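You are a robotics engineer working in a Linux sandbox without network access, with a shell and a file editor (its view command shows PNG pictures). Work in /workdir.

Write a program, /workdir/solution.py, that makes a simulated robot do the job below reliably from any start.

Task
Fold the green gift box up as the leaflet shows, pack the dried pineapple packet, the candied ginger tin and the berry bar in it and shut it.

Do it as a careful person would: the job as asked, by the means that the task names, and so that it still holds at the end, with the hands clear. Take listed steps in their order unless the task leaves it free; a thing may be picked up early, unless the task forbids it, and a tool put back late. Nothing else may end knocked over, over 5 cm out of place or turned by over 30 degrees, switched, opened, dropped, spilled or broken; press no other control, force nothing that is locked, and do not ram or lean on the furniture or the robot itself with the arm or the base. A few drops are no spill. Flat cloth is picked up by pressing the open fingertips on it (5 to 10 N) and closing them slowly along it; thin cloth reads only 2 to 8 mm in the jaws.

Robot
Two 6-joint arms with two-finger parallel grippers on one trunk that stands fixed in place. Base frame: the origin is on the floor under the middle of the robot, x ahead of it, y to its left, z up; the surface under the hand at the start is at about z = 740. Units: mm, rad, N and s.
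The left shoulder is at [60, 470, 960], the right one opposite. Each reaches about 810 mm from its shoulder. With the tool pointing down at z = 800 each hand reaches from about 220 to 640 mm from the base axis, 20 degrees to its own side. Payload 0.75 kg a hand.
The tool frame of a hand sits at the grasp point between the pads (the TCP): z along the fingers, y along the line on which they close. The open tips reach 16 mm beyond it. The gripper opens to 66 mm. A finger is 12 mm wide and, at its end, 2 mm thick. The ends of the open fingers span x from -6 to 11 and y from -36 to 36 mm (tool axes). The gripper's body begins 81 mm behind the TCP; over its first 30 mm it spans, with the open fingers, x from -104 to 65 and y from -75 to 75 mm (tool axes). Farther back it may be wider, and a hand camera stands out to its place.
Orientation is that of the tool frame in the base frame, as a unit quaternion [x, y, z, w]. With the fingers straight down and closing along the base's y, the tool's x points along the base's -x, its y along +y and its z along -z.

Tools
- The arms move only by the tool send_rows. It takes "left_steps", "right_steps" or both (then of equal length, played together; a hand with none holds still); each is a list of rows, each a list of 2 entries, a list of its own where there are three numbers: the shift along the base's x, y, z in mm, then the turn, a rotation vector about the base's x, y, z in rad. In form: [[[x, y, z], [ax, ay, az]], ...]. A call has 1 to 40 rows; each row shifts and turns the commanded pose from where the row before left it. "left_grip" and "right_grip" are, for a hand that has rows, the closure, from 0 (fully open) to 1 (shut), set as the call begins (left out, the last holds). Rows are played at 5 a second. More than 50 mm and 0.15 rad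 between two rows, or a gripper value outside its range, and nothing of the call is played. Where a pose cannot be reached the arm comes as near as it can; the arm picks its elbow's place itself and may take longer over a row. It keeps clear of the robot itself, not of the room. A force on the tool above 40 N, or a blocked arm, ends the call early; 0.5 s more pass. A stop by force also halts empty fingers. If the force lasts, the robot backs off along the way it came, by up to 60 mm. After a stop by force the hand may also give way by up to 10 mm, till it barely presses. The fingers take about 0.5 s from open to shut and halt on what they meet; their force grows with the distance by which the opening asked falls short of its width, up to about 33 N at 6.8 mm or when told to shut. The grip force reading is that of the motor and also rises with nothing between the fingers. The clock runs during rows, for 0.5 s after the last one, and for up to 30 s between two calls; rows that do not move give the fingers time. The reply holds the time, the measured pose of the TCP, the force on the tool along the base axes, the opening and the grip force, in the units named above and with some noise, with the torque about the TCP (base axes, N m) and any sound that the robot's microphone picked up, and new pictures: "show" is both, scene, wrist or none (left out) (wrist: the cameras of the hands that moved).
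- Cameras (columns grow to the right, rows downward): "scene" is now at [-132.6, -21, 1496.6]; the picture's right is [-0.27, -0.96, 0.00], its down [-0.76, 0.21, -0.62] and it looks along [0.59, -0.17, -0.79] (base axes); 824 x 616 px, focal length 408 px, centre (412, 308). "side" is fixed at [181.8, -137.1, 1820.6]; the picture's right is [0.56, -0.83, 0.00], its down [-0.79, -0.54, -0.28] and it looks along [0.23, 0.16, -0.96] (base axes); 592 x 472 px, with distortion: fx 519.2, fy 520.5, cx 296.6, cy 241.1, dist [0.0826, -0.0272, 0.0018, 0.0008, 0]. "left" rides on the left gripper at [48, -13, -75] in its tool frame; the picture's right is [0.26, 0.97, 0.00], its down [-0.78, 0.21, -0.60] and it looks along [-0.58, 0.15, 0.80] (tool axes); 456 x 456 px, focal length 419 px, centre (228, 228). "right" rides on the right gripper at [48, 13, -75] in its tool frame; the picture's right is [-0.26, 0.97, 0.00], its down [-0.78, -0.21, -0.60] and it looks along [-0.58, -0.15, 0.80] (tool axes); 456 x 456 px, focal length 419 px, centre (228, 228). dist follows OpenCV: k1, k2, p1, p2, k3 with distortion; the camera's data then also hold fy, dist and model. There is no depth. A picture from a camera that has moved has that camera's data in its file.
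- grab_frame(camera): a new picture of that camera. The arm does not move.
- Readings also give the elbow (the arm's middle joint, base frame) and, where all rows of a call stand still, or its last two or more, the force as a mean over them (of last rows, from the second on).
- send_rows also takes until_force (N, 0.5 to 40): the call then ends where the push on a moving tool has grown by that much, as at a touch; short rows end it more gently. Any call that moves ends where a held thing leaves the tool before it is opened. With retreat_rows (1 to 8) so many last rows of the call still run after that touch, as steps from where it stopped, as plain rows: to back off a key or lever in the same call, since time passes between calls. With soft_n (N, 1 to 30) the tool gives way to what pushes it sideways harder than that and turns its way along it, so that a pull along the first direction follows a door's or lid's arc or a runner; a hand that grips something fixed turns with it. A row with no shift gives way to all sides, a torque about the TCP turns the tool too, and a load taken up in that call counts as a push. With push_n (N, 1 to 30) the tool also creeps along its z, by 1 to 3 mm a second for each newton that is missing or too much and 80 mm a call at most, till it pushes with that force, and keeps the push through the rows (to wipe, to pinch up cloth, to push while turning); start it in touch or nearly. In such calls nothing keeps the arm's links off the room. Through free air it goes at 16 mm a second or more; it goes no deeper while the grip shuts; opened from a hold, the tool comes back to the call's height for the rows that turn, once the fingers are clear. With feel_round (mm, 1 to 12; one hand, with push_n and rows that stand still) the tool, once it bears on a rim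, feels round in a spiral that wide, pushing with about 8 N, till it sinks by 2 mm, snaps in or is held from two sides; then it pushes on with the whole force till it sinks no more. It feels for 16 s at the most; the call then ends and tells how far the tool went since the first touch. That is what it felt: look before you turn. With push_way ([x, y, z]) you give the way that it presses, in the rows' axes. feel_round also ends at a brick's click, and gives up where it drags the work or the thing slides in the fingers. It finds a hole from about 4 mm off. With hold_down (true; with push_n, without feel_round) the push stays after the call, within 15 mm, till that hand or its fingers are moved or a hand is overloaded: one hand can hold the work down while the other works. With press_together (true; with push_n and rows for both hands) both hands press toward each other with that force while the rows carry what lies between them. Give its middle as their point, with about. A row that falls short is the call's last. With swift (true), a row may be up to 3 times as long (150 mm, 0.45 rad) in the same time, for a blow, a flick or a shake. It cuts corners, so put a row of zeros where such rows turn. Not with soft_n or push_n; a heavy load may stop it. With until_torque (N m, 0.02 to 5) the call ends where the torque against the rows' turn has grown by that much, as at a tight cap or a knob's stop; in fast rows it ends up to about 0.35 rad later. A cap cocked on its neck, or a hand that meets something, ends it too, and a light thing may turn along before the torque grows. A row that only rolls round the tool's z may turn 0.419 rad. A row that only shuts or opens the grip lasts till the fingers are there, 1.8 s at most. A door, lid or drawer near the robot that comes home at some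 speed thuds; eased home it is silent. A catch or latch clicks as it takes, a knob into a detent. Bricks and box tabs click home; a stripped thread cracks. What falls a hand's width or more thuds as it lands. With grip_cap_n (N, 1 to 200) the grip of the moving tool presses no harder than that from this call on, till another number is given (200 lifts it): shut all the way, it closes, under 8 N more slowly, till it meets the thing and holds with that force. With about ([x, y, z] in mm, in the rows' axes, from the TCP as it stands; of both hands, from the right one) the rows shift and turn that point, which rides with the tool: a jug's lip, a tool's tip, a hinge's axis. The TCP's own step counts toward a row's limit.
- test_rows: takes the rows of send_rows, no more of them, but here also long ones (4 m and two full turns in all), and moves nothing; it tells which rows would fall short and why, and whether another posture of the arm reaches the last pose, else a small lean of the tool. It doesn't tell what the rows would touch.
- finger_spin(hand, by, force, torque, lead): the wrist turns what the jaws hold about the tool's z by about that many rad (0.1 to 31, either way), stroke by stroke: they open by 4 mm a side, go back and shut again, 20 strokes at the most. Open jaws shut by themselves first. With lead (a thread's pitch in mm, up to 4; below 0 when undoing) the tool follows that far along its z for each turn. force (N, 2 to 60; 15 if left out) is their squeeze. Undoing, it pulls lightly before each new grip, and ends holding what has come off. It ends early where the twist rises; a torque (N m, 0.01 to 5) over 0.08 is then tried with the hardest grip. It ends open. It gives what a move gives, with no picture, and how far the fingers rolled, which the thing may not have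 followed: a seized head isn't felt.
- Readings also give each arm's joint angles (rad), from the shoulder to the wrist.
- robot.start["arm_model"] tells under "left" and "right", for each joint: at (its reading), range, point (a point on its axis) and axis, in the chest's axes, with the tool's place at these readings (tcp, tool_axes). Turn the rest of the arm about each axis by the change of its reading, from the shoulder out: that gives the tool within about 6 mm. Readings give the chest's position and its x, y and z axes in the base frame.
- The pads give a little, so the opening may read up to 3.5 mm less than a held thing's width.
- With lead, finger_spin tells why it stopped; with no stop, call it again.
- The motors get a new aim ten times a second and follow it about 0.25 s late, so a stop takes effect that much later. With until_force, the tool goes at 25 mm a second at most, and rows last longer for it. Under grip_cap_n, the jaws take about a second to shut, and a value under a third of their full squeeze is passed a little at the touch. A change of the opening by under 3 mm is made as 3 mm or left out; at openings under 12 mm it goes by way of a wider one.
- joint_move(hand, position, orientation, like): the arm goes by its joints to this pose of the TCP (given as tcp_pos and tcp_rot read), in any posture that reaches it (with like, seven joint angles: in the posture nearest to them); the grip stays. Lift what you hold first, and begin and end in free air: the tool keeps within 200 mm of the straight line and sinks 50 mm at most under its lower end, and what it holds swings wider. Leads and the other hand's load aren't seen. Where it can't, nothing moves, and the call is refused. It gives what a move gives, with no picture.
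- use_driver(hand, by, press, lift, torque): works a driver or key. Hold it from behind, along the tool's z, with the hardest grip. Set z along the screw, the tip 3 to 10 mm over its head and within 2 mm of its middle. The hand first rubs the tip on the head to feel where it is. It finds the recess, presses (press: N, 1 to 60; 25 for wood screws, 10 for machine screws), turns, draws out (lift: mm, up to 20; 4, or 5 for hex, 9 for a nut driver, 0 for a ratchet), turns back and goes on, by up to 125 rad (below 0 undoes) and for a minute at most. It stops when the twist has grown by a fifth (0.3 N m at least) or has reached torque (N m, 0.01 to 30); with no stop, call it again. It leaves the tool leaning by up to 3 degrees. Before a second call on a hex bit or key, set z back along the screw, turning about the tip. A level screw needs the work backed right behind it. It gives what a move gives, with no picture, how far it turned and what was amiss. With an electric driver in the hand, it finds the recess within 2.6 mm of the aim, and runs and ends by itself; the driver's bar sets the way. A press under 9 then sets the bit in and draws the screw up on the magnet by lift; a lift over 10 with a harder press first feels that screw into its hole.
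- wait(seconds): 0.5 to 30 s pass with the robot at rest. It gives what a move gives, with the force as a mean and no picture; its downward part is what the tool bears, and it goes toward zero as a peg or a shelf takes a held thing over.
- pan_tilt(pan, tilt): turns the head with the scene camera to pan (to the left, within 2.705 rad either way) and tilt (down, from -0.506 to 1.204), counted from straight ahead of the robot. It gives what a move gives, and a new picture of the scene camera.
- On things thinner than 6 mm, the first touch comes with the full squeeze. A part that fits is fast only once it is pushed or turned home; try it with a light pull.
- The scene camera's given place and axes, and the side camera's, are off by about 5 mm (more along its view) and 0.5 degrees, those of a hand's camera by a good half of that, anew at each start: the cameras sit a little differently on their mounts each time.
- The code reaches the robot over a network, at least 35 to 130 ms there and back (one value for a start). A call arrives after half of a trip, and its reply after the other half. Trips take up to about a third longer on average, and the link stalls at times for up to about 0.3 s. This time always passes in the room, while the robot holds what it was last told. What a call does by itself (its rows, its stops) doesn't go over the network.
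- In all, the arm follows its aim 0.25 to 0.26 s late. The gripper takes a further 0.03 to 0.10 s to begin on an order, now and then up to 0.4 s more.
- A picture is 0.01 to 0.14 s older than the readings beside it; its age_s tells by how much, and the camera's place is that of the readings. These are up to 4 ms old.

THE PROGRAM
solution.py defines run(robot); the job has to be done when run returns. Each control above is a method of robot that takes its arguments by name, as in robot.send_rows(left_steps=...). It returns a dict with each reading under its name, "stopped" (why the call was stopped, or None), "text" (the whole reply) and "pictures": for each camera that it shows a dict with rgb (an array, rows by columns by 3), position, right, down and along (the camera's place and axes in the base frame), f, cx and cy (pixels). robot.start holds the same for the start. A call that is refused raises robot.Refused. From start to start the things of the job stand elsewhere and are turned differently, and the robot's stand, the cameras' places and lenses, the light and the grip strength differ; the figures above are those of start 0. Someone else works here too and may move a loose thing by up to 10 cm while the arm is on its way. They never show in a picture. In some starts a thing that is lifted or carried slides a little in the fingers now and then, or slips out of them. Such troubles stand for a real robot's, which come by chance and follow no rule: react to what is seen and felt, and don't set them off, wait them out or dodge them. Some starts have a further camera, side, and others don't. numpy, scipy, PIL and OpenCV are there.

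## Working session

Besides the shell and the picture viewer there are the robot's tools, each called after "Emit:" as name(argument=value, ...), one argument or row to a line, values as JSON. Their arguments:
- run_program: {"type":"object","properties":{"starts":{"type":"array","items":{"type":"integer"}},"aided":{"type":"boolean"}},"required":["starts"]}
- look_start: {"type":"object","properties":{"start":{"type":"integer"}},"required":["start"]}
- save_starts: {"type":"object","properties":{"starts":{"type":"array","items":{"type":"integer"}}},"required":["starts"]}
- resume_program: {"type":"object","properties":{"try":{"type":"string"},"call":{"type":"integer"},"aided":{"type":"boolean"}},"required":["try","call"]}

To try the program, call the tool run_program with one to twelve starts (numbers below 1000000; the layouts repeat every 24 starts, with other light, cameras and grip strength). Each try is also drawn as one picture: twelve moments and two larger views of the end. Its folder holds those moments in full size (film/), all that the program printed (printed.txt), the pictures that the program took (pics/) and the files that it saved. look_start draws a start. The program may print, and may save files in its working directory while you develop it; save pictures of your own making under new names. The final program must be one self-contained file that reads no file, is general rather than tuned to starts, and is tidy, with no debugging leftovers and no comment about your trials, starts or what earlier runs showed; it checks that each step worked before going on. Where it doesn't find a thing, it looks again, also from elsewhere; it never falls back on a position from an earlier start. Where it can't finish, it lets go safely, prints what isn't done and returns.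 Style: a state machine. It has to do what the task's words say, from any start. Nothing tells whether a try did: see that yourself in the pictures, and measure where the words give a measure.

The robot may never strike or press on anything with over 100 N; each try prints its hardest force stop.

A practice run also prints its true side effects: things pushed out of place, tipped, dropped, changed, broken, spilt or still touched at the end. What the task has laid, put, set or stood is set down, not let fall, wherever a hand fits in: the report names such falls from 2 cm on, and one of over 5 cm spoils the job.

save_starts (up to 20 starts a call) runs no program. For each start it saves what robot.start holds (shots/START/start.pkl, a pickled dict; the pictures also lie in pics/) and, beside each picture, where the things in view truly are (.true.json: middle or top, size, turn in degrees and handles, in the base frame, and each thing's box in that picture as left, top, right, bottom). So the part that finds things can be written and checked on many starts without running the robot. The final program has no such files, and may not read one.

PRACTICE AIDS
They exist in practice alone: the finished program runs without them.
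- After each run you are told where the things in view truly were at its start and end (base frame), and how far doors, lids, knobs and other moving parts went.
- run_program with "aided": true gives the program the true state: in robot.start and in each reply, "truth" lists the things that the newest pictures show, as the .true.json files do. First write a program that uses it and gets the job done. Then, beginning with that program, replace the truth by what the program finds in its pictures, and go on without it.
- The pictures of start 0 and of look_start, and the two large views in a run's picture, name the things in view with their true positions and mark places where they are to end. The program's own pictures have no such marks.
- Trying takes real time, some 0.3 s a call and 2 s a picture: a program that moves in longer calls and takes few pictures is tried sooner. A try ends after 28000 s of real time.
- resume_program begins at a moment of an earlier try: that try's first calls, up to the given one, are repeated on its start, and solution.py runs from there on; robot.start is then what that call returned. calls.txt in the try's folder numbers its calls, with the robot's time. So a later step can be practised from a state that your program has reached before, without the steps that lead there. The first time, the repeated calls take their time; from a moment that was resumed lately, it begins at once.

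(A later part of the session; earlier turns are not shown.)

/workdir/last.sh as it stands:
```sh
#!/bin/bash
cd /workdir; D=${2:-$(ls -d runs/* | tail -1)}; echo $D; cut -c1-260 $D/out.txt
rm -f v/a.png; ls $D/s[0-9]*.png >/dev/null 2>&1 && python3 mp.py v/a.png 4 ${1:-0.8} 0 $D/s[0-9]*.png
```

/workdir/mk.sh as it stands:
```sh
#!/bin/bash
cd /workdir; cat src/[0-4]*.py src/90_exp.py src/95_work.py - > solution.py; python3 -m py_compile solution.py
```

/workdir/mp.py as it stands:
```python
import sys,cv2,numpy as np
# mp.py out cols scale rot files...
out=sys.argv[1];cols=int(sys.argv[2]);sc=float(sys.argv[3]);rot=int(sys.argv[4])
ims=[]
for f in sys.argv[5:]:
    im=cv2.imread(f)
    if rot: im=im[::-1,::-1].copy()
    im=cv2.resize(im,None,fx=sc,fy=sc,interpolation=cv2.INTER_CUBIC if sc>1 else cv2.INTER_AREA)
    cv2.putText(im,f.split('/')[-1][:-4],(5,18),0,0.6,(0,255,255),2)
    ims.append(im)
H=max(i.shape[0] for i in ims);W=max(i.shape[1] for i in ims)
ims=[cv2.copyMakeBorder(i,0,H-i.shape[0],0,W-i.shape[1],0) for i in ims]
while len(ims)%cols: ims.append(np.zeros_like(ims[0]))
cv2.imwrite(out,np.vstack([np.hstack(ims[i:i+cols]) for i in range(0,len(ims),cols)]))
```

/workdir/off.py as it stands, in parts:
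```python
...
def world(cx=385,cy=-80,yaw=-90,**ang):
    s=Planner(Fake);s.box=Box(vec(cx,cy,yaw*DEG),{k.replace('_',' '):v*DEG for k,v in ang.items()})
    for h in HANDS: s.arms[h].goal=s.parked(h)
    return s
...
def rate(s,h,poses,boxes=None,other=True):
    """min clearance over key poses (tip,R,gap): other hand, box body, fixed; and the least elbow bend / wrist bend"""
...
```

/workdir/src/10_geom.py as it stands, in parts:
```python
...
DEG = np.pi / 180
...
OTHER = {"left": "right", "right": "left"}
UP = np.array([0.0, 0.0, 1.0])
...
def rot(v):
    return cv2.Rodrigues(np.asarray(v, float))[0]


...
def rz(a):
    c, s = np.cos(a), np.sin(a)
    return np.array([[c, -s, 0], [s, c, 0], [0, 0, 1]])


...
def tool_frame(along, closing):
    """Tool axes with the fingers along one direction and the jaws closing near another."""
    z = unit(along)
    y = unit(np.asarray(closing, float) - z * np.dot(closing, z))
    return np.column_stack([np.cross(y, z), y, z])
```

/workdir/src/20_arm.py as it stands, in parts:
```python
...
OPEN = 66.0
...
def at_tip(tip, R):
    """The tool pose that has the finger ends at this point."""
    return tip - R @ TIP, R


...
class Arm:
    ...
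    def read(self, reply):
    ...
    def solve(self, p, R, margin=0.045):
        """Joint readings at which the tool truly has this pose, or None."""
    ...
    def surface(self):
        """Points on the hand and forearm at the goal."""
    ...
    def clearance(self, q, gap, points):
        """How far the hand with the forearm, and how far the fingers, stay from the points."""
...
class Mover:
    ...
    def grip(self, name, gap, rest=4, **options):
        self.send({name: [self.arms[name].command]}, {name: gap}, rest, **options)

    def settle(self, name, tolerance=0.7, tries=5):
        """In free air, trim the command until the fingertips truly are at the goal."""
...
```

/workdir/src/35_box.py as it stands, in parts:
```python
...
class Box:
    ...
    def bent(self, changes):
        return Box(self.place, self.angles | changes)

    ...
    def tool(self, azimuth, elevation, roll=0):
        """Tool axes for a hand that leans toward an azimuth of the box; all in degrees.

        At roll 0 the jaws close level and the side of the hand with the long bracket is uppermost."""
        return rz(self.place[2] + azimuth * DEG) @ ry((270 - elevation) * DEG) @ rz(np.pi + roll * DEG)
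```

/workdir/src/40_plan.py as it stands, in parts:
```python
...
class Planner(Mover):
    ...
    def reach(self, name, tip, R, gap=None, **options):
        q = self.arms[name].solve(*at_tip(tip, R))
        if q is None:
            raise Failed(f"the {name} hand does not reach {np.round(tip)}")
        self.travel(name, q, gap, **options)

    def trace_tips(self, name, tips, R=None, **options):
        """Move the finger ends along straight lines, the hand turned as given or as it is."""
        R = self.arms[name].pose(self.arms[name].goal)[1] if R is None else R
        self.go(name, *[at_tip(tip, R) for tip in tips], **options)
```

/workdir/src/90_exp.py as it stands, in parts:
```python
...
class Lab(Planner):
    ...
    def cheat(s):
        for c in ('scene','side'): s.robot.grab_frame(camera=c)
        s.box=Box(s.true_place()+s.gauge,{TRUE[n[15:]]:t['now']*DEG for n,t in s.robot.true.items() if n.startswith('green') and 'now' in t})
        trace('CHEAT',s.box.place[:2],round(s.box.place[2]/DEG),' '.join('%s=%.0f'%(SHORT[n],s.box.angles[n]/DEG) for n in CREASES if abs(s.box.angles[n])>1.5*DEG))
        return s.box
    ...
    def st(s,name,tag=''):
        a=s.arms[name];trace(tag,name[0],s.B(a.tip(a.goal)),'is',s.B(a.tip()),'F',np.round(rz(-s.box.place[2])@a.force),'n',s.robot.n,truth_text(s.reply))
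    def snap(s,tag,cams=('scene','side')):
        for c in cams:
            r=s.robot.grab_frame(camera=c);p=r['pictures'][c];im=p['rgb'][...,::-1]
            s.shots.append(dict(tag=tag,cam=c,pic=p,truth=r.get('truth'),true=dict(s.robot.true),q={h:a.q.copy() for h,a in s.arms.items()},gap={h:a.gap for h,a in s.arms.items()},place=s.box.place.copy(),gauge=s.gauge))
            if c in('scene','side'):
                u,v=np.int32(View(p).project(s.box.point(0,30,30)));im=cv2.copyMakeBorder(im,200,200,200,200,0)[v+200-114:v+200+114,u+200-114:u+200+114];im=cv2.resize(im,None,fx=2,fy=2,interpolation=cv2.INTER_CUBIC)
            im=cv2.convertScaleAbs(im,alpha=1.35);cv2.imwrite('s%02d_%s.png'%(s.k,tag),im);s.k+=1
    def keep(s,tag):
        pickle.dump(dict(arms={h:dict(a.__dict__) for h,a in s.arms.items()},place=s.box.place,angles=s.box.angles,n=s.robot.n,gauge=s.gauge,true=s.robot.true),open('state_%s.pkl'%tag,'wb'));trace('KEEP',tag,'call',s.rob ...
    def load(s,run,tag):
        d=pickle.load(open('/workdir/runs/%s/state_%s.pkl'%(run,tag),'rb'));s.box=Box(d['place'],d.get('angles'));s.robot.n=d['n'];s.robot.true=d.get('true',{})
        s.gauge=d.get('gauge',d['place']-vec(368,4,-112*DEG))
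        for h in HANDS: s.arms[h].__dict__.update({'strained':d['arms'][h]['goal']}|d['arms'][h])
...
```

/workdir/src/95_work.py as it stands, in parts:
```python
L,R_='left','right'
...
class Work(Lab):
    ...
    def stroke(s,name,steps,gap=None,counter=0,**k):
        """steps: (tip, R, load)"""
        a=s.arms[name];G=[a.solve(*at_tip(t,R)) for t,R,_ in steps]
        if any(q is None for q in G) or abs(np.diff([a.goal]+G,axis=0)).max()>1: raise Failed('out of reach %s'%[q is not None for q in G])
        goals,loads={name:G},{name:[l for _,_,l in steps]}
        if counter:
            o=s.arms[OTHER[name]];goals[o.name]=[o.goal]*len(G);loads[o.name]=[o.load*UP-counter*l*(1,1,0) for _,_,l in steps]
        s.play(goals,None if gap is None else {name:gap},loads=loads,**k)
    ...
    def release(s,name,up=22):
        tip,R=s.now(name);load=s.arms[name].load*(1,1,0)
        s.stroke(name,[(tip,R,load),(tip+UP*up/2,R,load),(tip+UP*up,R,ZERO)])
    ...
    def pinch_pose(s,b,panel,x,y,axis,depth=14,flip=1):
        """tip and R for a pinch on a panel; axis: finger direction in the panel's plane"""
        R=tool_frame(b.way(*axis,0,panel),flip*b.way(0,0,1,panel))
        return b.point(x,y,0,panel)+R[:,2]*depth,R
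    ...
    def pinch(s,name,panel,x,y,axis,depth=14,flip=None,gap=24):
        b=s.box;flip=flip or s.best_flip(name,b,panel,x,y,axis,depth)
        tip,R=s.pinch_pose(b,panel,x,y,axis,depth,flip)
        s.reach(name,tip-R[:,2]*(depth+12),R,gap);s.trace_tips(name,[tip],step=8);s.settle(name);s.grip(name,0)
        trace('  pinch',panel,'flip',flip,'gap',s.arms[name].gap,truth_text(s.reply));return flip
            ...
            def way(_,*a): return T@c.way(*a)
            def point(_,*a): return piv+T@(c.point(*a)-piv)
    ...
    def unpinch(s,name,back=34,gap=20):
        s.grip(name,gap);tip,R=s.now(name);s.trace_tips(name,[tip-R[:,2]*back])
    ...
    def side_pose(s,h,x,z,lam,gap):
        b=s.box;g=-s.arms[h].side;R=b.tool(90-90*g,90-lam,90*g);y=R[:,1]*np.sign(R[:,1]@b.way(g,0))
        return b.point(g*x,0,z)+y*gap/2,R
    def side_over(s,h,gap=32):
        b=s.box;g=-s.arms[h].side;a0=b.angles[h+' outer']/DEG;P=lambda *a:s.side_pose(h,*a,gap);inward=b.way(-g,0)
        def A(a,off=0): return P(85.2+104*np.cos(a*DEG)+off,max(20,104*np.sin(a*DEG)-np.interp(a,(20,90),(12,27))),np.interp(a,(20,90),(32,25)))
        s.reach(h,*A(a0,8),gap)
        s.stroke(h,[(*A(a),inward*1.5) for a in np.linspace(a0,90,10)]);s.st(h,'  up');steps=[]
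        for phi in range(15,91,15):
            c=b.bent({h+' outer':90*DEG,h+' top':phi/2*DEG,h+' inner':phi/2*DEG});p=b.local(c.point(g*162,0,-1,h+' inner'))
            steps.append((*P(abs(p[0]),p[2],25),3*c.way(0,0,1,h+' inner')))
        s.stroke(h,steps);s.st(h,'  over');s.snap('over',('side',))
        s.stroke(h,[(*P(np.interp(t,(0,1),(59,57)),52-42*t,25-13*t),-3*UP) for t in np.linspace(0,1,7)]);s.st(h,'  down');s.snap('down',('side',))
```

```bash
cd /workdir; ./last.sh
```

```text
runs/049_start12
  pinch front flip -1 gap 1.2 B=80 F=87 Lid=-84 lBE=90 lFE=89 rBE=90 rFE=89 ~376,-47,742/-89/1
  rolled r [ 80.  -51.9  55.2] is [ 80.6 -51.1  55. ] F [-2.  2. -0.] n 203 B=79 F=87 Lid=-84 lBE=90 lFE=89 rBE=89 rFE=89 rO=49 ~374,-78,806/-87/49
  down r [ 40.2 -51.9  31.8] is [ 39.7 -49.4  40.3] F [ 0.  0. -1.] n 206 B=79 F=83 Lid=-84 lBE=90 lFE=89 rBE=89 rFE=89 rO=24 ~377,-48,745/-89/4
CHEAT [382.77 -37.79] -89 F=83 B=79 Lid=-83 lFE=89 lBE=90 rFE=89 rBE=89 rW=64 rO=24
KEEP rolled call 214
  up r [99.7 -0.  71. ] is [98.4  0.3 73.5] F [ 3. -2.  2.] n 216 lBE=90 lFE=89 rBE=89 rFE=89 rI=6 rO=89 rT=6 rW=63 ~378,-48,741/-89/0
  over r [75.  -0.  49.2] is [75.9  0.6 48.6] F [-0. -2.  3.] n 217 B=79 lBE=90 lFE=89 rBE=93 rFE=90 rI=15 rO=89 rT=69 ~378,-48,741/-89/0
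  down r [72.7 -0.   7.4] is [75.3  0.5  6.2] F [ 1. -2.  2.] n 219 B=79 lBE=90 lFE=89 rBE=89 rFE=90 rI=91 rO=89 rT=63 ~378,-48,741/-89/0
KEEP over call 221
  upright r [73.  -0.   9.8] is [74.   2.2  8.9] F [ 3. -3.  1.] n 222 B=80 F=83 lBE=90 lO=-2 rBE=89 rFE=89 rI=98 rO=88 rT=48 ~380,-50,753/-88/6
  gap 27.8 r [74.  -0.   9.8] is [74.5  1.8  9. ] F [-3.  3. -2.] n 223 B=80 F=83 lBE=89 rBE=90 rFE=90 rI=128 rO=90 rT=20 ~380,-49,754/-88/6
  gap 27.2 r [78.  -0.   9.8] is [78.   1.3  9. ] F [-3.  2. -2.] n 224 B=80 F=83 lBE=89 rBE=90 rFE=90 rI=132 rO=90 rT=17 ~379,-53,754/-88/6
  gap 27.2 r [81.  -0.   9.8] is [82.   1.6  9.4] F [-3.  3. -2.] n 225 B=80 F=83 lBE=89 rBE=90 rFE=90 rI=133 rO=90 rT=16 ~380,-57,754/-88/6
  gap 27.2 r [82.5 -0.   9.8] is [83.5  1.5 10.1] F [-3.  2. -2.] n 226 B=80 F=83 lBE=89 rBE=90 rFE=90 rI=133 rO=90 rT=16 ~379,-58,755/-88/6
CHEAT [384.77 -48.79] -88 F=83 B=80 Lid=-83 lFE=89 lBE=89 lO=-30 lT=-6 lI=-5 rFE=90 rBE=90 rW=63 rO=90 rT=16 rI=133
KEEP side call 234
```

View /workdir/v/a.png

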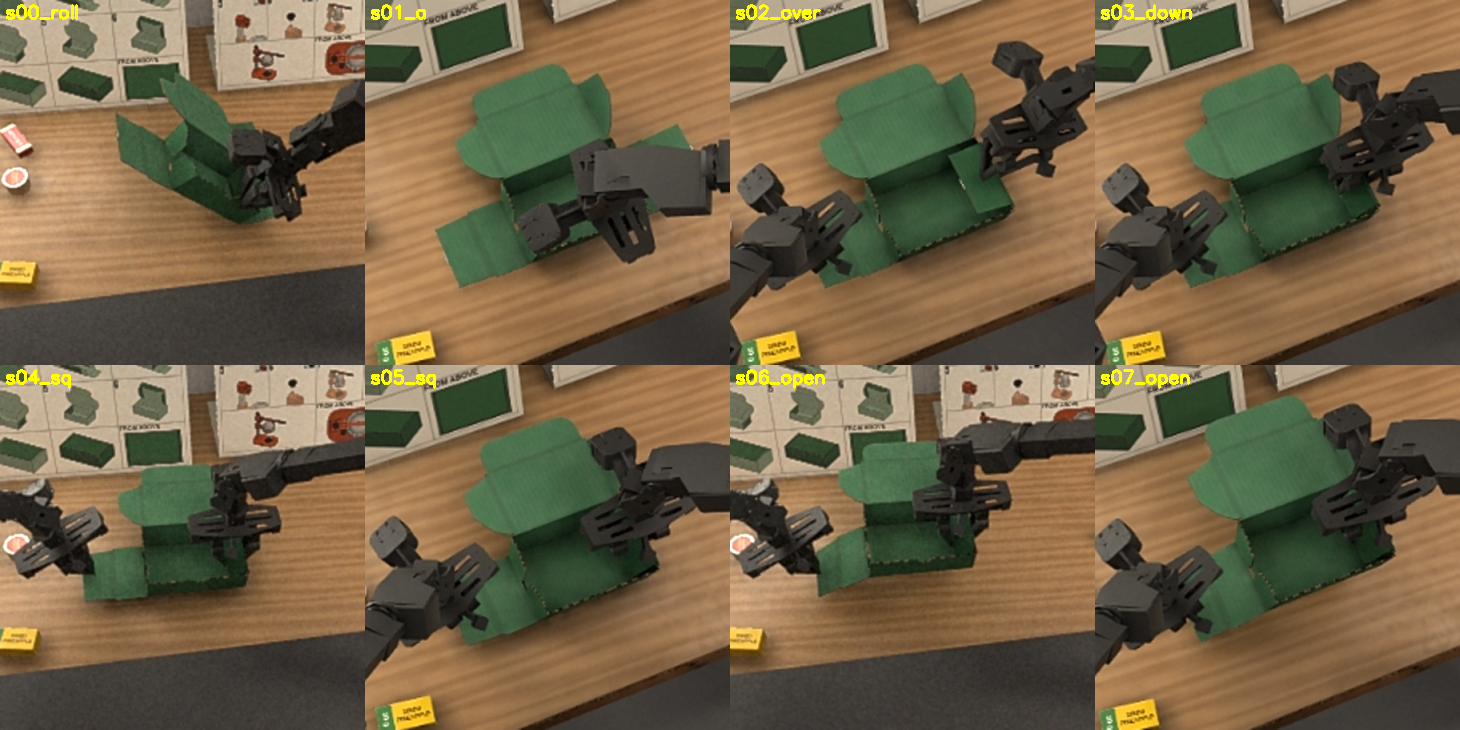

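```bash
cd /workdir; python3 - <<'E'
s=open('src/95_work.py').read()
s=s.replace("""s.stroke(h,steps);s.st(h,'  over');s.snap('over',('side',))
        s.stroke(h,[(*P(np.interp(t,(0,1),(59,57)),52-42*t,25-13*t),-3*UP) for t in np.linspace(0,1,7)]);s.st(h,'  down');s.snap('down',('side',))
""","""s.stroke(h,steps);s.st(h,'  over')
        s.stroke(h,[(*P(np.interp(t,(0,1),(59,56)),52-24*t,25-21*t),-3*UP) for t in np.linspace(0,1,6)]);s.st(h,'  down')
""")
open('src/95_work.py','w').write(s)
E
./mk.sh <<'E'
def exp(s):
    s.load('049_start12','rolled');b=s.box;h=R_;o=L;g=1
    s.side_over(h);s.keep('over')
    for gap,z in ((25,22),(18,18),(12,15),(7,13),(0,12)):
        s.stroke(h,[(*s.side_pose(h,86.5-max(gap,7),z,2,max(gap,7)),-3*UP)],gap,rest=2);s.st(h,'  gap %.1f'%s.arms[h].gap)
    s.snap('sq',('side',h));s.keep('squeezed');s.grip(h,40);s.st(h,'open');s.unpinch(h,60,40);b=s.cheat();s.snap('open',('side',h));s.keep('side')
E
```

```text
(no output)
```

Emit:
resume_program(
  try="049_start12",
  call=214,
  aided=true,
)

```text
start 12: the program ran to its end; ended at 535 s after 18 calls; force stops 0; side effects: giftbox left inner is still touched; picture: runs/050_start12/film.png
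truly, at the start (base frame, mm): green gift box middle [368.0, 4.0, 741.0], turned -112.0 degrees; dried pineapple packet middle [271.0, 241.0, 753.0], turned 171.0 degrees; green gift box inside top [371.0, 3.0, 742.0], turned -112.0 degrees; candied ginger tin middle [461.0, 250.0, 753.0], turned 5.0 degrees; berry bar middle [565.0, 259.0, 750.0], turned 122.0 degrees; lamp post middle [531.0, 348.0, 835.0], turned -90.0 degrees; lamp post middle [531.0, 402.0, 835.0], turned -90.0 degrees; green gift box right outer wall middle [326.0, -99.0, 741.0], turned to -0.0 degrees (shut 90.0, open 0.0); kale marker middle [415.0, 375.0, 775.0], turned -90.0 degrees; basil marker middle [465.0, 375.0, 775.0], turned -90.0 degrees; green gift box right wall top middle [316.0, -124.0, 741.0], turned to -0.0 degrees (shut 90.0, open 0.0); green gift box back wall middle [438.0, -24.0, 741.0], turned to -0.0 degrees (shut 90.0, open 0.0); green gift box right back ear middle [398.0, -121.0, 741.0], turned to 0.0 degrees (shut 90.0, open 0.0); green gift box front wall middle [297.0, 32.0, 741.0], turned to 0.0 degrees (shut 90.0, open 0.0); green gift box right front ear middle [259.0, -66.0, 741.0], turned to -0.0 degrees (shut 90.0, open 0.0); chard marker middle [365.0, 375.0, 775.0], turned -90.0 degrees
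truly, at the end (base frame, mm): green gift box middle [378.0, -48.0, 741.0], turned -89.0 degrees; dried pineapple packet middle [271.0, 241.0, 753.0], turned 171.0 degrees; green gift box inside top [382.0, -47.0, 742.0], turned -89.0 degrees; candied ginger tin middle [461.0, 250.0, 753.0], turned 5.0 degrees; berry bar middle [565.0, 259.0, 750.0], turned 122.0 degrees; green gift box left inner wall middle [375.0, 117.0, 741.0], turned to 0.7 degrees (shut 90.0, open 0.0); green gift box left wall top middle [375.0, 91.0, 741.0], turned to -0.2 degrees (shut 90.0, open 0.0); green gift box right inner wall middle [379.0, -143.0, 795.0], turned to 65.9 degrees (shut 90.0, open 0.0); green gift box right wall top middle [380.0, -165.0, 782.0], turned to 36.8 degrees (shut 90.0, open 0.0); green gift box left outer wall middle [376.0, 63.0, 741.0], turned to -0.6 degrees (shut 90.0, open 0.0); green gift box right back ear middle [412.0, -132.0, 768.0], turned to 86.5 degrees (shut 90.0, open 0.0); green gift box right outer wall middle [379.0, -149.0, 760.0], turned to 50.8 degrees (shut 90.0, open 0.0); green gift box right front ear middle [347.0, -132.0, 767.0], turned to 89.2 degrees (shut 90.0, open 0.0); green gift box left front ear middle [344.0, 36.0, 767.0], turned to 89.2 degrees (shut 90.0, open 0.0); green gift box left back ear middle [409.0, 36.0, 768.0], turned to 89.7 degrees (shut 90.0, open 0.0); green gift box right lid wing middle [490.0, -131.0, 804.0], turned to 63.4 degrees (shut 90.0, open 0.0)
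truly, parts that move: green gift box right outer wall turns from 90 (shut) to 0 (open) degrees: -0 at the start, -0 to 90.2 on the way, 50.8 at the end; green gift box right wall top turns from 90 (shut) to 0 (open) degrees: -0 at the start, -0.5 to 72.7 on the way, 36.8 at the end; green gift box back wall turns from 90 (shut) to 0 (open) degrees: -0 at the start, -0 to 81 on the way, 80.9 at the end; green gift box right back ear turns from 90 (shut) to 0 (open) degrees: 0 at the start, 0 to 93.8 on the way, 86.5 at the end; green gift box front wall turns from 90 (shut) to 0 (open) degrees: 0 at the start, 0 to 87.6 on the way, 82.8 at the end; green gift box right front ear turns from 90 (shut) to 0 (open) degrees: -0 at the start, -0 to 89.7 on the way, 89.2 at the end; green gift box right inner wall turns from 90 (shut) to 0 (open) degrees: 0.5 at the start, 0.5 to 116.3 on the way, 65.9 at the end; green gift box left front ear turns from 90 (shut) to 0 (open) degrees: 89.3 at the start, 89.2 to 89.3 on the way, 89.2 at the end
```

```bash
cd /workdir; ./last.sh
```

```text
runs/050_start12
  up r [99.7 -0.  71. ] is [98.2  1.1 73.4] F [ 2. -2.  0.] n 216 lBE=90 lFE=89 rBE=89 rFE=89 rI=6 rO=89 rT=7 rW=63 ~378,-48,741/-89/0
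  over r [75.  -0.  49.2] is [76.3  1.4 48.2] F [ 1. -2.  3.] n 217 B=79 lBE=90 lFE=89 rBE=92 rFE=90 rI=12 rO=88 rT=73 ~378,-48,741/-89/0
  down r [72.  -0.  27.6] is [74.   1.2 26.5] F [ 2. -2.  3.] n 218 B=79 lBE=90 lFE=89 rBE=94 rFE=90 rI=72 rO=90 rT=66 ~378,-48,741/-89/0
KEEP over call 218
  gap 25.6 r [74.  -0.  22.3] is [75.7  1.5 20.6] F [ 2. -2.  2.] n 219 B=79 lBE=90 lFE=89 rBE=89 rFE=90 rI=86 rO=89 rT=65 ~378,-48,741/-89/0
  gap 16.6 r [77.5 -0.  18.4] is [78.5  0.8 15.6] F [-0. -0.  2.] n 220 B=80 lBE=90 lFE=89 rBE=89 rFE=90 rI=102 rO=89 rT=63 ~378,-48,741/-89/0
  gap 12.0 r [80.5 -0.  15.5] is [80.5  0.7 13.9] F [-1.  0.  3.] n 221 B=80 lBE=90 lFE=89 rBE=89 rFE=89 rI=109 rO=89 rT=63 ~378,-48,741/-89/0
  gap 8.0 r [83.  -0.  13.6] is [83.   0.2 12.5] F [-4.  2. -2.] n 222 B=80 lBE=90 lFE=89 lO=-2 rBE=90 rFE=90 rI=115 rO=90 rT=63 ~378,-48,742/-89/0
  gap 5.2 r [83.  -0.  12.6] is [83.4  0.2 12.2] F [-1.  0.  7.] n 223 B=81 lBE=90 lFE=89 lI=2 lO=-4 rBE=90 rFE=90 rI=116 rO=90 rT=64 ~378,-47,742/-89/1
KEEP squeezed call 225
open r [83.  -0.  12.6] is [82.9 -0.1 12.3] F [-0. -1.  0.] n 226 B=81 lBE=90 lFE=89 rBE=89 rFE=89 rI=100 rO=89 rT=56 ~378,-48,741/-89/0
CHEAT [383.77 -37.79] -89 F=83 B=81 Lid=-83 lFE=89 lBE=90 rFE=89 rBE=86 rW=63 rO=51 rT=37 rI=66
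KEEP side call 232
```

```bash
cd /workdir; cut -c1-220 runs/044_start12/out.txt; cut -c1-200 runs/043_start12/out.txt | head -20
```

```text
hold l [-20.  -80.    2.5] is [-20.5 -80.1   1.7] F [ 6.  2. 13.] n 82 rW=64 ~387,-102,741/-89/0
up r [ 85.1  58.8 152.3] is [ 85.   58.6 152.7] F [-2.  3. -2.] n 84 B=-3 F=57 Lid=-37 rW=64 ~363,-102,784/-89/57
   NEAR 86 left {'fixed': 9}
free r [ 85.1  58.8 152.3] is [ 84.6  58.5 154.6] F [-2.  2. -1.] n 86 F=30 Lid=-19 rW=54 ~344,-108,797/-92/39
down r [ 85.1 120.5  46. ] is [ 84.5 120.6  47.5] F [0. 1. 1.] n 87 B=4 F=30 Lid=11 rW=64 ~385,-101,746/-89/6
CHEAT [390.77 -90.79] -89 F=30 B=4 Lid=11 rW=64
hold l [-20.   -5.    2.6] is [-20.9  -4.8   1.6] F [ 7.  4. 15.] n 91 B=19 F=30 rW=64 ~385,-100,741/-89/0
KEEP lifted call 91
165 r [85.2 26.6 38.7] is [86.6 35.  49.5] F [ 4.  0. 18.] n 92 B=147 F=30 Lid=-138 lBE=-20 rBE=-20 rW=62 ~384,-100,741/-89/0
dwell r [85.2 26.6 38.7] is [86.2 34.1 47.7] F [ 2.  0. 16.] n 93 B=149 F=30 Lid=-140 lBE=-26 lW=2 rBE=-28 rW=62 ~384,-100,741/-90/0
95 r [85.2 69.  78.2] is [87.  68.3 75.3] F [ 1. -3. -2.] n 94 B=94 F=30 Lid=-79 lBE=-11 rBE=-12 rW=64 ~383,-100,741/-90/0
CHEAT [388.77 -89.79] -90 F=30 B=81 Lid=-79 lBE=-11 rBE=-12 rW=64
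hold l [-45.   18.    2.6] is [-45.8  19.    1.6] F [ 4.  3. 12.] n 101 B=80 F=30 Lid=-79 lBE=-11 rBE=-12 rW=64 ~383,-100,741/-90/0
KEEP back call 101
   NEAR 102 right {'fixed': -13}
   TEXT 102 right hand out of reach, approached as far as the arm can: row 18 (row 18: the arm would meet the robot's body; short by 4.0 mm and 0.017 rad)
   NEAR 103 right {'fixed': 11}
  swept r [ 45.  -18.   19.3] is [60.8 -6.3 18.5] F [ 2. -2.  1.] n 103 B=80 F=18 lBE=-11 rBE=-12 ~383,-99,741/-90/0
  dwelt r [ 45.  -18.   19.3] is [59.3 -4.6 18.4] F [ 1. -1.  0.] n 104 B=80 F=18 lBE=-11 rBE=-12 ~383,-99,741/-90/0
CHEAT [388.77 -88.79] -90 F=18 B=80 Lid=-79 lBE=-11 rBE=-12 rW=64
 r [ 46.  -84.   63.8] is [ 56.7 -73.1  67. ] F [-1.  1. -1.] n 109 B=80 F=18 Lid=-79 ~383,-99,741/-90/0
KEEP front call 109
   down finger [  21.  -104.7   -0.7] F [-0. -1. 12.] ~385,-103,741/-89/0
   load finger [  23.4 -101.7   -0.2] F [-2. -7.  8.] ~385,-102,741/-89/0
   ease finger [  26.3 -100.4    0.2] F [-1. -9. -1.] ~385,-102,741/-89/0
   lift finger [ 33.7 -71.4  29.8] F [ 1.  0. -3.] ~385,-102,741/-89/0
   off finger [  19.6 -107.6   27.2] F [-2.  2. -2.] ~385,-101,741/-89/0
   down finger [  20.5 -104.8   -0.3] F [-0.  0.  9.] ~385,-101,741/-89/0
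   load finger [  22.2 -101.4   -0.2] F [-4. -6.  5.] ~385,-101,741/-89/0
   ease finger [  24.7 -100.     0.3] F [ 0. -8. -3.] F=2 ~385,-101,741/-88/0
   NEAR 74 right {'hands': 11}
   TEXT 74 stops so far: 1, the hardest at 40 N
   TEXT 74 stopped in row 5 (left hand): the force on the tool passed its limit at 40 N (the readings are from after the stop); the commanded pose is now the measured one
888, in stroke
    s.play(goals,None if gap is None else {name:gap},loads=loads,**k)
    ~~~~~~^^^^^^^^^^^^^^^^^^^^^^^^^^^^^^^^^^^^^^^^^^^^^^^^^^^^^^^^^^^
  File "solution.py", line 815, in play
    super().play(goals,gaps,*a,**k)
    ~~~~~~~~~~~~^^^^^^^^^^^^^^^^^^^
  File "solution.py", line 339, in play
    self.send(commands, gaps, rest, **options)
    ~~~~~~~~~^^^^^^^^^^^^^^^^^^^^^^^^^^^^^^^^^
```

View /workdir/v/a.png

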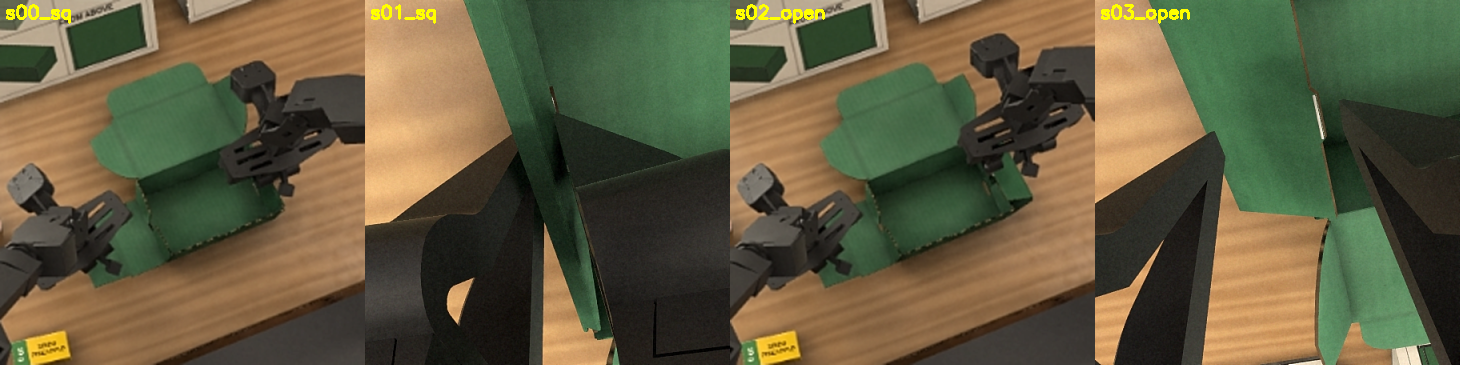

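```bash
cd /workdir; cat >> src/95_work.py <<'E'
    def brace(s,h,force=10,z=48):
        b=s.box;g=-s.arms[h].side;R=b.tool(90-90*g,82,180);tip=b.point(g*83,0,z)
        s.reach(h,tip+UP*20,R,OPEN);s.trace_tips(h,[tip+UP*7]);s.settle(h)
        s.stroke(h,[(tip+UP*u,R,-UP*f*force) for u,f in ((3,0),(1,0),(0,.3),(0,.6),(0,1))]);s.st(h,'  brace')
        s.grip(h,48);s.st(h,'  drawn')
E
./mk.sh <<'E'
def exp(s):
    s.load('049_start12','rolled');b=s.box;h=R_;o=L;g=1
    s.release(o);s.brace(o);s.snap('brace',('scene',o));s.keep('braced')
    s.side_over(h);s.keep('over')
    for gap,z in ((25,22),(18,18),(12,15),(7,13),(0,12)):
        s.stroke(h,[(*s.side_pose(h,86.5-max(gap,7),z,2,max(gap,7)),-3*UP)],gap,rest=2);s.st(h,'  gap %.1f'%s.arms[h].gap)
    s.snap('sq',('side',h));s.keep('squeezed');s.grip(h,40);s.st(h,'open');s.unpinch(h,60,40);s.release(o);b=s.cheat();s.snap('open',('side',h));s.keep('side')
E
```

```text
(no output)
```

Emit:
resume_program(
  try="049_start12",
  call=214,
  aided=true,
)

```text
start 12: the program ran to its end; ended at 551 s after 31 calls; force stops 0; side effects: none; picture: runs/051_start12/film.png
truly, at the start (base frame, mm): green gift box middle [368.0, 4.0, 741.0], turned -112.0 degrees; dried pineapple packet middle [271.0, 241.0, 753.0], turned 171.0 degrees; green gift box inside top [371.0, 3.0, 742.0], turned -112.0 degrees; candied ginger tin middle [461.0, 250.0, 753.0], turned 5.0 degrees; berry bar middle [565.0, 259.0, 750.0], turned 122.0 degrees; lamp post middle [531.0, 348.0, 835.0], turned -90.0 degrees; lamp post middle [531.0, 402.0, 835.0], turned -90.0 degrees; green gift box right outer wall middle [326.0, -99.0, 741.0], turned to -0.0 degrees (shut 90.0, open 0.0); kale marker middle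 [415.0, 375.0, 775.0], turned -90.0 degrees; basil marker middle [465.0, 375.0, 775.0], turned -90.0 degrees; green gift box right wall top middle [316.0, -124.0, 741.0], turned to -0.0 degrees (shut 90.0, open 0.0); green gift box back wall middle [438.0, -24.0, 741.0], turned to -0.0 degrees (shut 90.0, open 0.0); green gift box right back ear middle [398.0, -121.0, 741.0], turned to 0.0 degrees (shut 90.0, open 0.0); green gift box front wall middle [297.0, 32.0, 741.0], turned to 0.0 degrees (shut 90.0, open 0.0); green gift box right front ear middle [259.0, -66.0, 741.0], turned to -0.0 degrees (shut 90.0, open 0.0); chard marker middle [365.0, 375.0, 775.0], turned -90.0 degrees
truly, at the end (base frame, mm): green gift box middle [378.0, -47.0, 741.0], turned -89.0 degrees; dried pineapple packet middle [271.0, 241.0, 753.0], turned 171.0 degrees; green gift box inside top [382.0, -47.0, 742.0], turned -89.0 degrees; candied ginger tin middle [461.0, 250.0, 753.0], turned 5.0 degrees; berry bar middle [565.0, 259.0, 750.0], turned 122.0 degrees; green gift box right inner wall middle [380.0, -143.0, 796.0], turned to 59.7 degrees (shut 90.0, open 0.0); green gift box right wall top middle [380.0, -164.0, 782.0], turned to 40.1 degrees (shut 90.0, open 0.0); green gift box right back ear middle [412.0, -131.0, 767.0], turned to 87.4 degrees (shut 90.0, open 0.0); green gift box left back ear middle [409.0, 39.0, 767.0], turned to 84.1 degrees (shut 90.0, open 0.0); green gift box right outer wall middle [380.0, -149.0, 761.0], turned to 50.8 degrees (shut 90.0, open 0.0); green gift box left front ear middle [346.0, 37.0, 765.0], turned to 85.2 degrees (shut 90.0, open 0.0); green gift box right front ear middle [349.0, -131.0, 765.0], turned to 89.5 degrees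 (shut 90.0, open 0.0); green gift box left outer wall middle [375.0, 64.0, 741.0], turned to 0.5 degrees (shut 90.0, open 0.0); green gift box left wall top middle [375.0, 91.0, 741.0], turned to -0.2 degrees (shut 90.0, open 0.0); green gift box right lid wing middle [490.0, -130.0, 805.0], turned to 63.4 degrees (shut 90.0, open 0.0); green gift box left inner wall middle [374.0, 118.0, 742.0], turned to 0.4 degrees (shut 90.0, open 0.0)
truly, parts that move: green gift box right outer wall turns from 90 (shut) to 0 (open) degrees: -0 at the start, -0 to 89.7 on the way, 50.8 at the end; green gift box right wall top turns from 90 (shut) to 0 (open) degrees: -0 at the start, -0 to 80.8 on the way, 40.1 at the end; green gift box back wall turns from 90 (shut) to 0 (open) degrees: -0 at the start, -0 to 82.1 on the way, 81.2 at the end; green gift box right back ear turns from 90 (shut) to 0 (open) degrees: 0 at the start, 0 to 90 on the way, 87.4 at the end; green gift box front wall turns from 90 (shut) to 0 (open) degrees: 0 at the start, 0 to 92.1 on the way, 87.6 at the end; green gift box right front ear turns from 90 (shut) to 0 (open) degrees: -0 at the start, -0 to 89.9 on the way, 89.5 at the end; green gift box left inner wall turns from 90 (shut) to 0 (open) degrees: 0.4 at the start, 0.3 to 0.4 on the way, 0.4 at the end; green gift box left wall top turns from 90 (shut) to 0 (open) degrees: -0.4 at the start, -0.4 to -0.2 on the way, -0.2 at the end
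```

```bash
cd /workdir; ./last.sh
```

```text
runs/051_start12
  brace l [-83.   -0.   48.7] is [-84.4   1.1  49.3] F [-2. -0. 14.] n 223 B=79 F=84 Lid=-83 lBE=87 lFE=85 rBE=89 rFE=89 ~377,-48,742/-89/1
  drawn l [-83.   -0.   48.7] is [-85.4  -0.9  46.1] F [ 0.  0. 13.] n 224 B=81 F=92 Lid=-83 lBE=84 lFE=82 rBE=89 rFE=89 ~377,-48,741/-89/0
KEEP braced call 226
  up r [99.7 -0.  71. ] is [98.8  0.6 72.8] F [ 2. -2.  1.] n 228 F=92 lBE=84 lFE=82 rBE=89 rFE=89 rI=6 rO=88 rT=6 ~378,-47,741/-89/0
  over r [75.  -0.  49.2] is [77.8  0.3 45.9] F [ 1. -3.  3.] n 229 F=92 lBE=84 lFE=82 rBE=90 rFE=90 rI=12 rO=85 rT=81 ~378,-47,741/-89/0
  down r [72.  -0.  27.6] is [73.8  1.6 26.2] F [ 1. -2.  2.] n 230 B=81 F=92 lBE=84 lFE=82 rBE=89 rFE=90 rI=67 rO=88 rT=71 ~378,-47,741/-89/0
KEEP over call 230
  gap 24.6 r [74.  -0.  22.3] is [76.4  1.5 20.8] F [ 2. -1.  2.] n 231 B=81 F=92 lBE=84 lFE=82 rBE=89 rFE=90 rI=78 rO=88 rT=74 ~378,-47,741/-89/0
  gap 17.8 r [77.5 -0.  18.4] is [77.9  0.4 16.6] F [-2.  1.  1.] n 232 B=81 F=92 lBE=84 lFE=83 rBE=89 rFE=90 rI=89 rO=89 rT=74 ~378,-47,741/-89/0
  gap 12.0 r [80.5 -0.  15.5] is [80.7 -0.4 13.7] F [-1.  2.  1.] n 233 F=92 lBE=84 lFE=85 rBE=90 rFE=89 rI=100 rO=89 rT=74 ~378,-47,741/-89/0
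  gap 8.0 r [83.  -0.  13.6] is [82.4 -0.7 12.5] F [-3.  2. -2.] n 234 F=92 lBE=84 lFE=84 rBE=90 rFE=90 rI=107 rO=90 rT=73 ~378,-47,741/-89/0
  gap 5.4 r [83.  -0.  12.6] is [82.5 -1.1 12.4] F [-2.  1.  6.] n 235 F=92 lBE=84 lFE=84 rBE=89 rFE=90 rI=107 rO=90 rT=73 ~378,-47,741/-89/0
KEEP squeezed call 237
open r [83.  -0.  12.6] is [82.3 -1.3 12.4] F [ 0. -1. -0.] n 238 B=81 F=92 lBE=84 lFE=84 rBE=89 rI=96 rO=89 rT=69 ~378,-47,741/-89/0
CHEAT [383.77 -36.79] -89 F=88 B=81 Lid=-83 lFE=85 lBE=84 rFE=90 rBE=87 rW=63 rO=51 rT=40 rI=60
KEEP side call 245
```

```bash
cd /workdir; cat > t2.py <<'E'
exec(open('off.py').read())
def wpose(b,g,x,z,lam,gap,back=0):
    R=rot(b.way(-1,0)*back*DEG)@b.tool(90-90*g,90-lam,90*g);y=R[:,1]*np.sign(R[:,1]@b.way(g,0))
    return b.point(g*x,0,z)+y*gap/2,R,gap
for cx,cy in ((380,-40),(380,0)):
  s=world(cx,cy,front=88,back=90,lid=-84,right_wing=64,left_front_ear=90,left_back_ear=90,right_front_ear=90,right_back_ear=90);b=s.box
  for h,g in (('right',1),('left',-1)):
    o=OTHER[h]
    for lean in (.35,.17,0,-.2,-.4):
      R=tool_frame(b.way(-lean,-1,0,o+' back ear')*1 if g<0 else b.way(lean,-1,0,o+' back ear'),b.way(0,0,1,o+' back ear'))
      for f in (1,-1):
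        Rf=R@rz(np.pi*(f<0));tip=b.point(-g*118,90,0,o+' back ear')+R[:,2]*14
        q=s.arms[o].solve(*at_tip(tip,Rf))
        if q is None: continue
        s.arms[o].goal=q;s.arms[o].gap=0
        out=[]
        for lam,back in ((0,0),(6,0),(3,-12),(3,12)):
            r=rate(s,h,[wpose(b,g,79,12,lam,7,back),wpose(b,g,56,28,lam+4,32,back)]);out.append(None if r is None else np.round(r[:3]))
        print(cx,cy,h,'lean',lean,f,'hand y',round(-R[:,2]@b.way(0,1),2),'cam y',round(Rf[:,0]@b.way(0,1)),'box',round(s.arms[o].clearance(q,0,b.surface())[0]),*out)
E
python3 t2.py
```

```text
380 -40 right lean 0.35 1 hand y -0.33 cam y 1 box 50 [ 12.  14. 107.] [ 23.  13. 101.] [17. 36. 90.] [17.  0. 84.]
380 -40 right lean 0.35 -1 hand y -0.33 cam y -1 box 47 [ 12.  14. 107.] [ 23.  13. 101.] [17. 36. 90.] [17.  0. 84.]
380 -40 right lean 0.17 1 hand y -0.17 cam y 1 box 61 [ 12.  14. 107.] [ 23.  13. 101.] [17. 36. 90.] [17.  0. 84.]
380 -40 right lean 0.17 -1 hand y -0.17 cam y -1 box 58 [ 12.  14. 107.] [ 23.  13. 101.] [17. 36. 90.] [17.  0. 84.]
380 -40 right lean 0 1 hand y 0.0 cam y 1 box 66 [ 12.  14. 107.] [ 23.  13. 101.] [17. 36. 90.] [17.  0. 84.]
380 -40 right lean 0 -1 hand y 0.0 cam y -1 box 64 [ 12.  14. 107.] [ 23.  13. 101.] [17. 36. 90.] [17.  0. 84.]
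380 -40 right lean -0.2 1 hand y 0.2 cam y 1 box 50 [ 12.  14. 107.] [ 23.  13. 101.] [17. 36. 90.] [17.  0. 84.]
380 -40 right lean -0.2 -1 hand y 0.2 cam y -1 box 40 [ 12.  14. 107.] [ 23.  13. 101.] [18. 36. 90.] [17.  0. 84.]
380 -40 right lean -0.4 1 hand y 0.37 cam y 1 box 34 [ 12.  14. 107.] [ 23.  13. 101.] [17. 36. 90.] [17.  0. 84.]
380 -40 right lean -0.4 -1 hand y 0.37 cam y -1 box 16 [ 12.  14. 107.] [ 23.  13. 101.] [22. 36. 90.] [17.  0. 84.]
380 -40 left lean 0.35 1 hand y -0.33 cam y -1 box 47 [ 12.  52. 107.] [ 23.  49. 101.] [17. 46. 90.] [17. 25. 84.]
380 -40 left lean 0.35 -1 hand y -0.33 cam y 1 box 50 [ 12.  52. 107.] [ 23.  49. 101.] [17. 46. 90.] [17. 25. 84.]
380 -40 left lean 0.17 1 hand y -0.17 cam y -1 box 42 [ 12.  52. 107.] [ 23.  49. 101.] [17. 46. 90.] [17. 25. 84.]
380 -40 left lean 0.17 -1 hand y -0.17 cam y 1 box 44 [ 12.  52. 107.] [ 23.  49. 101.] [17. 46. 90.] [17. 25. 84.]
380 -40 left lean 0 1 hand y 0.0 cam y -1 box 26 [ 12.  52. 107.] [ 23.  49. 101.] [17. 46. 90.] [17. 25. 84.]
380 -40 left lean 0 -1 hand y 0.0 cam y 1 box 29 [ 12.  52. 107.] [ 23.  49. 101.] [17. 46. 90.] [17. 25. 84.]
380 -40 left lean -0.2 1 hand y 0.2 cam y -1 box 5 [ 12.  52. 107.] [ 23.  49. 101.] [18. 46. 90.] [17. 25. 84.]
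380 -40 left lean -0.2 -1 hand y 0.2 cam y 1 box 12 [ 12.  52. 107.] [ 23.  49. 101.] [17. 46. 90.] [17. 25. 84.]
380 -40 left lean -0.4 1 hand y 0.37 cam y -1 box 0 [ 12.  52. 107.] [ 23.  49. 101.] [22. 46. 90.] [17. 25. 84.]
380 -40 left lean -0.4 -1 hand y 0.37 cam y 1 box 0 [ 12.  52. 107.] [ 23.  49. 101.] [17. 46. 90.] [17. 25. 84.]
380 0 right lean 0.35 1 hand y -0.33 cam y 1 box 50 [ 12.  14. 107.] [ 23.  13. 101.] [17. 36. 90.] [17.  0. 84.]
380 0 right lean 0.35 -1 hand y -0.33 cam y -1 box 47 [ 12.  14. 107.] [ 23.  13. 101.] [17. 36. 90.] [17.  0. 84.]
380 0 right lean 0.17 1 hand y -0.17 cam y 1 box 61 [ 12.  14. 107.] [ 23.  13. 101.] [17. 36. 90.] [17.  0. 84.]
380 0 right lean 0.17 -1 hand y -0.17 cam y -1 box 58 [ 12.  14. 107.] [ 23.  13. 101.] [17. 36. 90.] [17.  0. 84.]
380 0 right lean 0 1 hand y 0.0 cam y 1 box 66 [ 12.  14. 107.] [ 23.  13. 101.] [17. 36. 90.] [17.  0. 84.]
380 0 right lean 0 -1 hand y 0.0 cam y -1 box 64 [ 12.  14. 107.] [ 23.  13. 101.] [17. 36. 90.] [17.  0. 84.]
380 0 right lean -0.2 1 hand y 0.2 cam y 1 box 50 [ 12.  14. 107.] [ 23.  13. 101.] [17. 36. 90.] [17.  0. 84.]
380 0 right lean -0.2 -1 hand y 0.2 cam y -1 box 40 [ 12.  14. 107.] [ 23.  13. 101.] [18. 36. 90.] [17.  0. 84.]
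380 0 right lean -0.4 1 hand y 0.37 cam y 1 box 34 [ 12.  14. 107.] [ 23.  13. 101.] [17. 36. 90.] [17.  0. 84.]
380 0 right lean -0.4 -1 hand y 0.37 cam y -1 box 16 [ 12.  14. 107.] [ 23.  13. 101.] [22. 36. 90.] [17.  0. 84.]
380 0 left lean 0.35 1 hand y -0.33 cam y -1 box 47 [ 12.  52. 107.] [ 23.  49. 101.] [17. 46. 90.] [17. 25. 84.]
380 0 left lean 0.35 -1 hand y -0.33 cam y 1 box 50 [ 12.  52. 107.] [ 23.  49. 101.] [17. 46. 90.] [17. 25. 84.]
380 0 left lean 0.17 1 hand y -0.17 cam y -1 box 42 [ 12.  52. 107.] [ 23.  49. 101.] [17. 46. 90.] [17. 25. 84.]
380 0 left lean 0.17 -1 hand y -0.17 cam y 1 box 44 [ 12.  52. 107.] [ 23.  49. 101.] [17. 46. 90.] [17. 25. 84.]
380 0 left lean 0 1 hand y 0.0 cam y -1 box 26 [ 12.  52. 107.] [ 23.  49. 101.] [17. 46. 90.] [17. 25. 84.]
380 0 left lean 0 -1 hand y 0.0 cam y 1 box 29 [ 12.  52. 107.] [ 23.  49. 101.] [17. 46. 90.] [17. 25. 84.]
380 0 left lean -0.2 1 hand y 0.2 cam y -1 box 5 [ 12.  52. 107.] [ 23.  49. 101.] [18. 46. 90.] [17. 25. 84.]
380 0 left lean -0.2 -1 hand y 0.2 cam y 1 box 12 [ 12.  52. 107.] [ 23.  49. 101.] [17. 46. 90.] [17. 25. 84.]
380 0 left lean -0.4 1 hand y 0.37 cam y -1 box 0 [ 12.  52. 107.] [ 23.  49. 101.] [22. 46. 90.] [17. 25. 84.]
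380 0 left lean -0.4 -1 hand y 0.37 cam y 1 box 0 [ 12.  52. 107.] [ 23.  49. 101.] [17. 46. 90.] [17. 25. 84.]
```

```bash
cd /workdir; python3 - <<'E'
s=open('src/95_work.py').read()
i=s.index('    def brace')
s=s[:i]+'''    def brace(s,h,force=4):
        b=s.box;g=-s.arms[h].side;panel=h+' back ear';axis=(-.17*g,-1)
        f=s.pinch(h,panel,118*g,90,axis,14)
        s.stroke(h,[(*s.pinch_pose(b.bent({'back':t*DEG,panel:90*DEG}),panel,118*g,90,axis,14,f),-force*UP) for t in (86,91,91)]);s.st(h,'  brace')
'''
s=s.replace("R=b.tool(90-90*g,90-lam,90*g);y=","R=rot(b.way(1,0)*10*DEG)@b.tool(90-90*g,90-lam,90*g);y=")
s=s.replace("52-24*t,25-21*t","52-24*t,25-18*t")
open('src/95_work.py','w').write(s)
E
./mk.sh <<'E'
def exp(s):
    s.load('049_start12','rolled');b=s.box;h=R_;o=L;g=1
    s.release(o);s.brace(o);s.keep('braced')
    s.side_over(h);s.keep('over')
    for gap,z in ((25,22),(18,18),(12,15),(7,13),(0,12)):
        s.stroke(h,[(*s.side_pose(h,86.5-max(gap,7),z,4,max(gap,7)),-3*UP)],gap,rest=2);s.st(h,'  gap %.1f'%s.arms[h].gap)
    s.snap('sq',('side',h));s.keep('squeezed');s.grip(h,40);s.st(h,'open');s.unpinch(h,60,40);s.unpinch(o);b=s.cheat();s.snap('open',('side',h));s.keep('side')
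E
```

```text
(no output)
```

Emit:
resume_program(
  try="049_start12",
  call=214,
  aided=true,
)

```text
start 12: the program ran to its end; ended at 549 s after 25 calls; force stops 0; side effects: none; picture: runs/052_start12/film.png
truly, at the start (base frame, mm): green gift box middle [368.0, 4.0, 741.0], turned -112.0 degrees; dried pineapple packet middle [271.0, 241.0, 753.0], turned 171.0 degrees; green gift box inside top [371.0, 3.0, 742.0], turned -112.0 degrees; candied ginger tin middle [461.0, 250.0, 753.0], turned 5.0 degrees; berry bar middle [565.0, 259.0, 750.0], turned 122.0 degrees; lamp post middle [531.0, 348.0, 835.0], turned -90.0 degrees; lamp post middle [531.0, 402.0, 835.0], turned -90.0 degrees; green gift box right outer wall middle [326.0, -99.0, 741.0], turned to -0.0 degrees (shut 90.0, open 0.0); kale marker middle [415.0, 375.0, 775.0], turned -90.0 degrees; basil marker middle [465.0, 375.0, 775.0], turned -90.0 degrees; green gift box right wall top middle [316.0, -124.0, 741.0], turned to -0.0 degrees (shut 90.0, open 0.0); green gift box back wall middle [438.0, -24.0, 741.0], turned to -0.0 degrees (shut 90.0, open 0.0); green gift box right back ear middle [398.0, -121.0, 741.0], turned to 0.0 degrees (shut 90.0, open 0.0); green gift box front wall middle [297.0, 32.0, 741.0], turned to 0.0 degrees (shut 90.0, open 0.0); green gift box right front ear middle [259.0, -66.0, 741.0], turned to -0.0 degrees (shut 90.0, open 0.0); chard marker middle [365.0, 375.0, 775.0], turned -90.0 degrees
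truly, at the end (base frame, mm): green gift box middle [375.0, -52.0, 741.0], turned -87.0 degrees; dried pineapple packet middle [271.0, 241.0, 753.0], turned 171.0 degrees; green gift box inside top [379.0, -52.0, 742.0], turned -87.0 degrees; candied ginger tin middle [461.0, 250.0, 753.0], turned 5.0 degrees; berry bar middle [565.0, 259.0, 750.0], turned 122.0 degrees; green gift box right inner wall middle [379.0, -148.0, 798.0], turned to 38.3 degrees (shut 90.0, open 0.0); green gift box left back ear middle [404.0, 33.0, 767.0], turned to 88.4 degrees (shut 90.0, open 0.0); green gift box right wall top middle [380.0, -169.0, 782.0], turned to 56.3 degrees (shut 90.0, open 0.0); green gift box right front ear middle [348.0, -137.0, 766.0], turned to 88.1 degrees (shut 90.0, open 0.0); green gift box left front ear middle [340.0, 30.0, 766.0], turned to 89.2 degrees (shut 90.0, open 0.0); green gift box right outer wall middle [379.0, -154.0, 760.0], turned to 50.5 degrees (shut 90.0, open 0.0); green gift box right back ear middle [411.0, -134.0, 767.0], turned to 89.1 degrees (shut 90.0, open 0.0); green gift box left outer wall middle [369.0, 59.0, 741.0], turned to 0.2 degrees (shut 90.0, open 0.0); green gift box left wall top middle [368.0, 86.0, 741.0], turned to -0.4 degrees (shut 90.0, open 0.0); green gift box left lid wing middle [480.0, 49.0, 788.0], turned to -1.3 degrees (shut 90.0, open 0.0); green gift box left inner wall middle [367.0, 113.0, 741.0], turned to 0.3 degrees (shut 90.0, open 0.0)
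truly, parts that move: green gift box right outer wall turns from 90 (shut) to 0 (open) degrees: -0 at the start, -0 to 89.9 on the way, 50.5 at the end; green gift box right wall top turns from 90 (shut) to 0 (open) degrees: -0 at the start, -0 to 100.9 on the way, 56.3 at the end; green gift box back wall turns from 90 (shut) to 0 (open) degrees: -0 at the start, -0 to 90.6 on the way, 81.2 at the end; green gift box right back ear turns from 90 (shut) to 0 (open) degrees: 0 at the start, 0 to 90.2 on the way, 89.1 at the end; green gift box front wall turns from 90 (shut) to 0 (open) degrees: 0 at the start, 0 to 85.9 on the way, 85.9 at the end; green gift box right front ear turns from 90 (shut) to 0 (open) degrees: -0 at the start, -0 to 92.7 on the way, 88.1 at the end; green gift box left inner wall turns from 90 (shut) to 0 (open) degrees: 0.4 at the start, 0.3 to 0.4 on the way, 0.3 at the end; green gift box left wall top turns from 90 (shut) to 0 (open) degrees: -0.4 at the start, -0.4 to -0.4 on the way, -0.4 at the end
```

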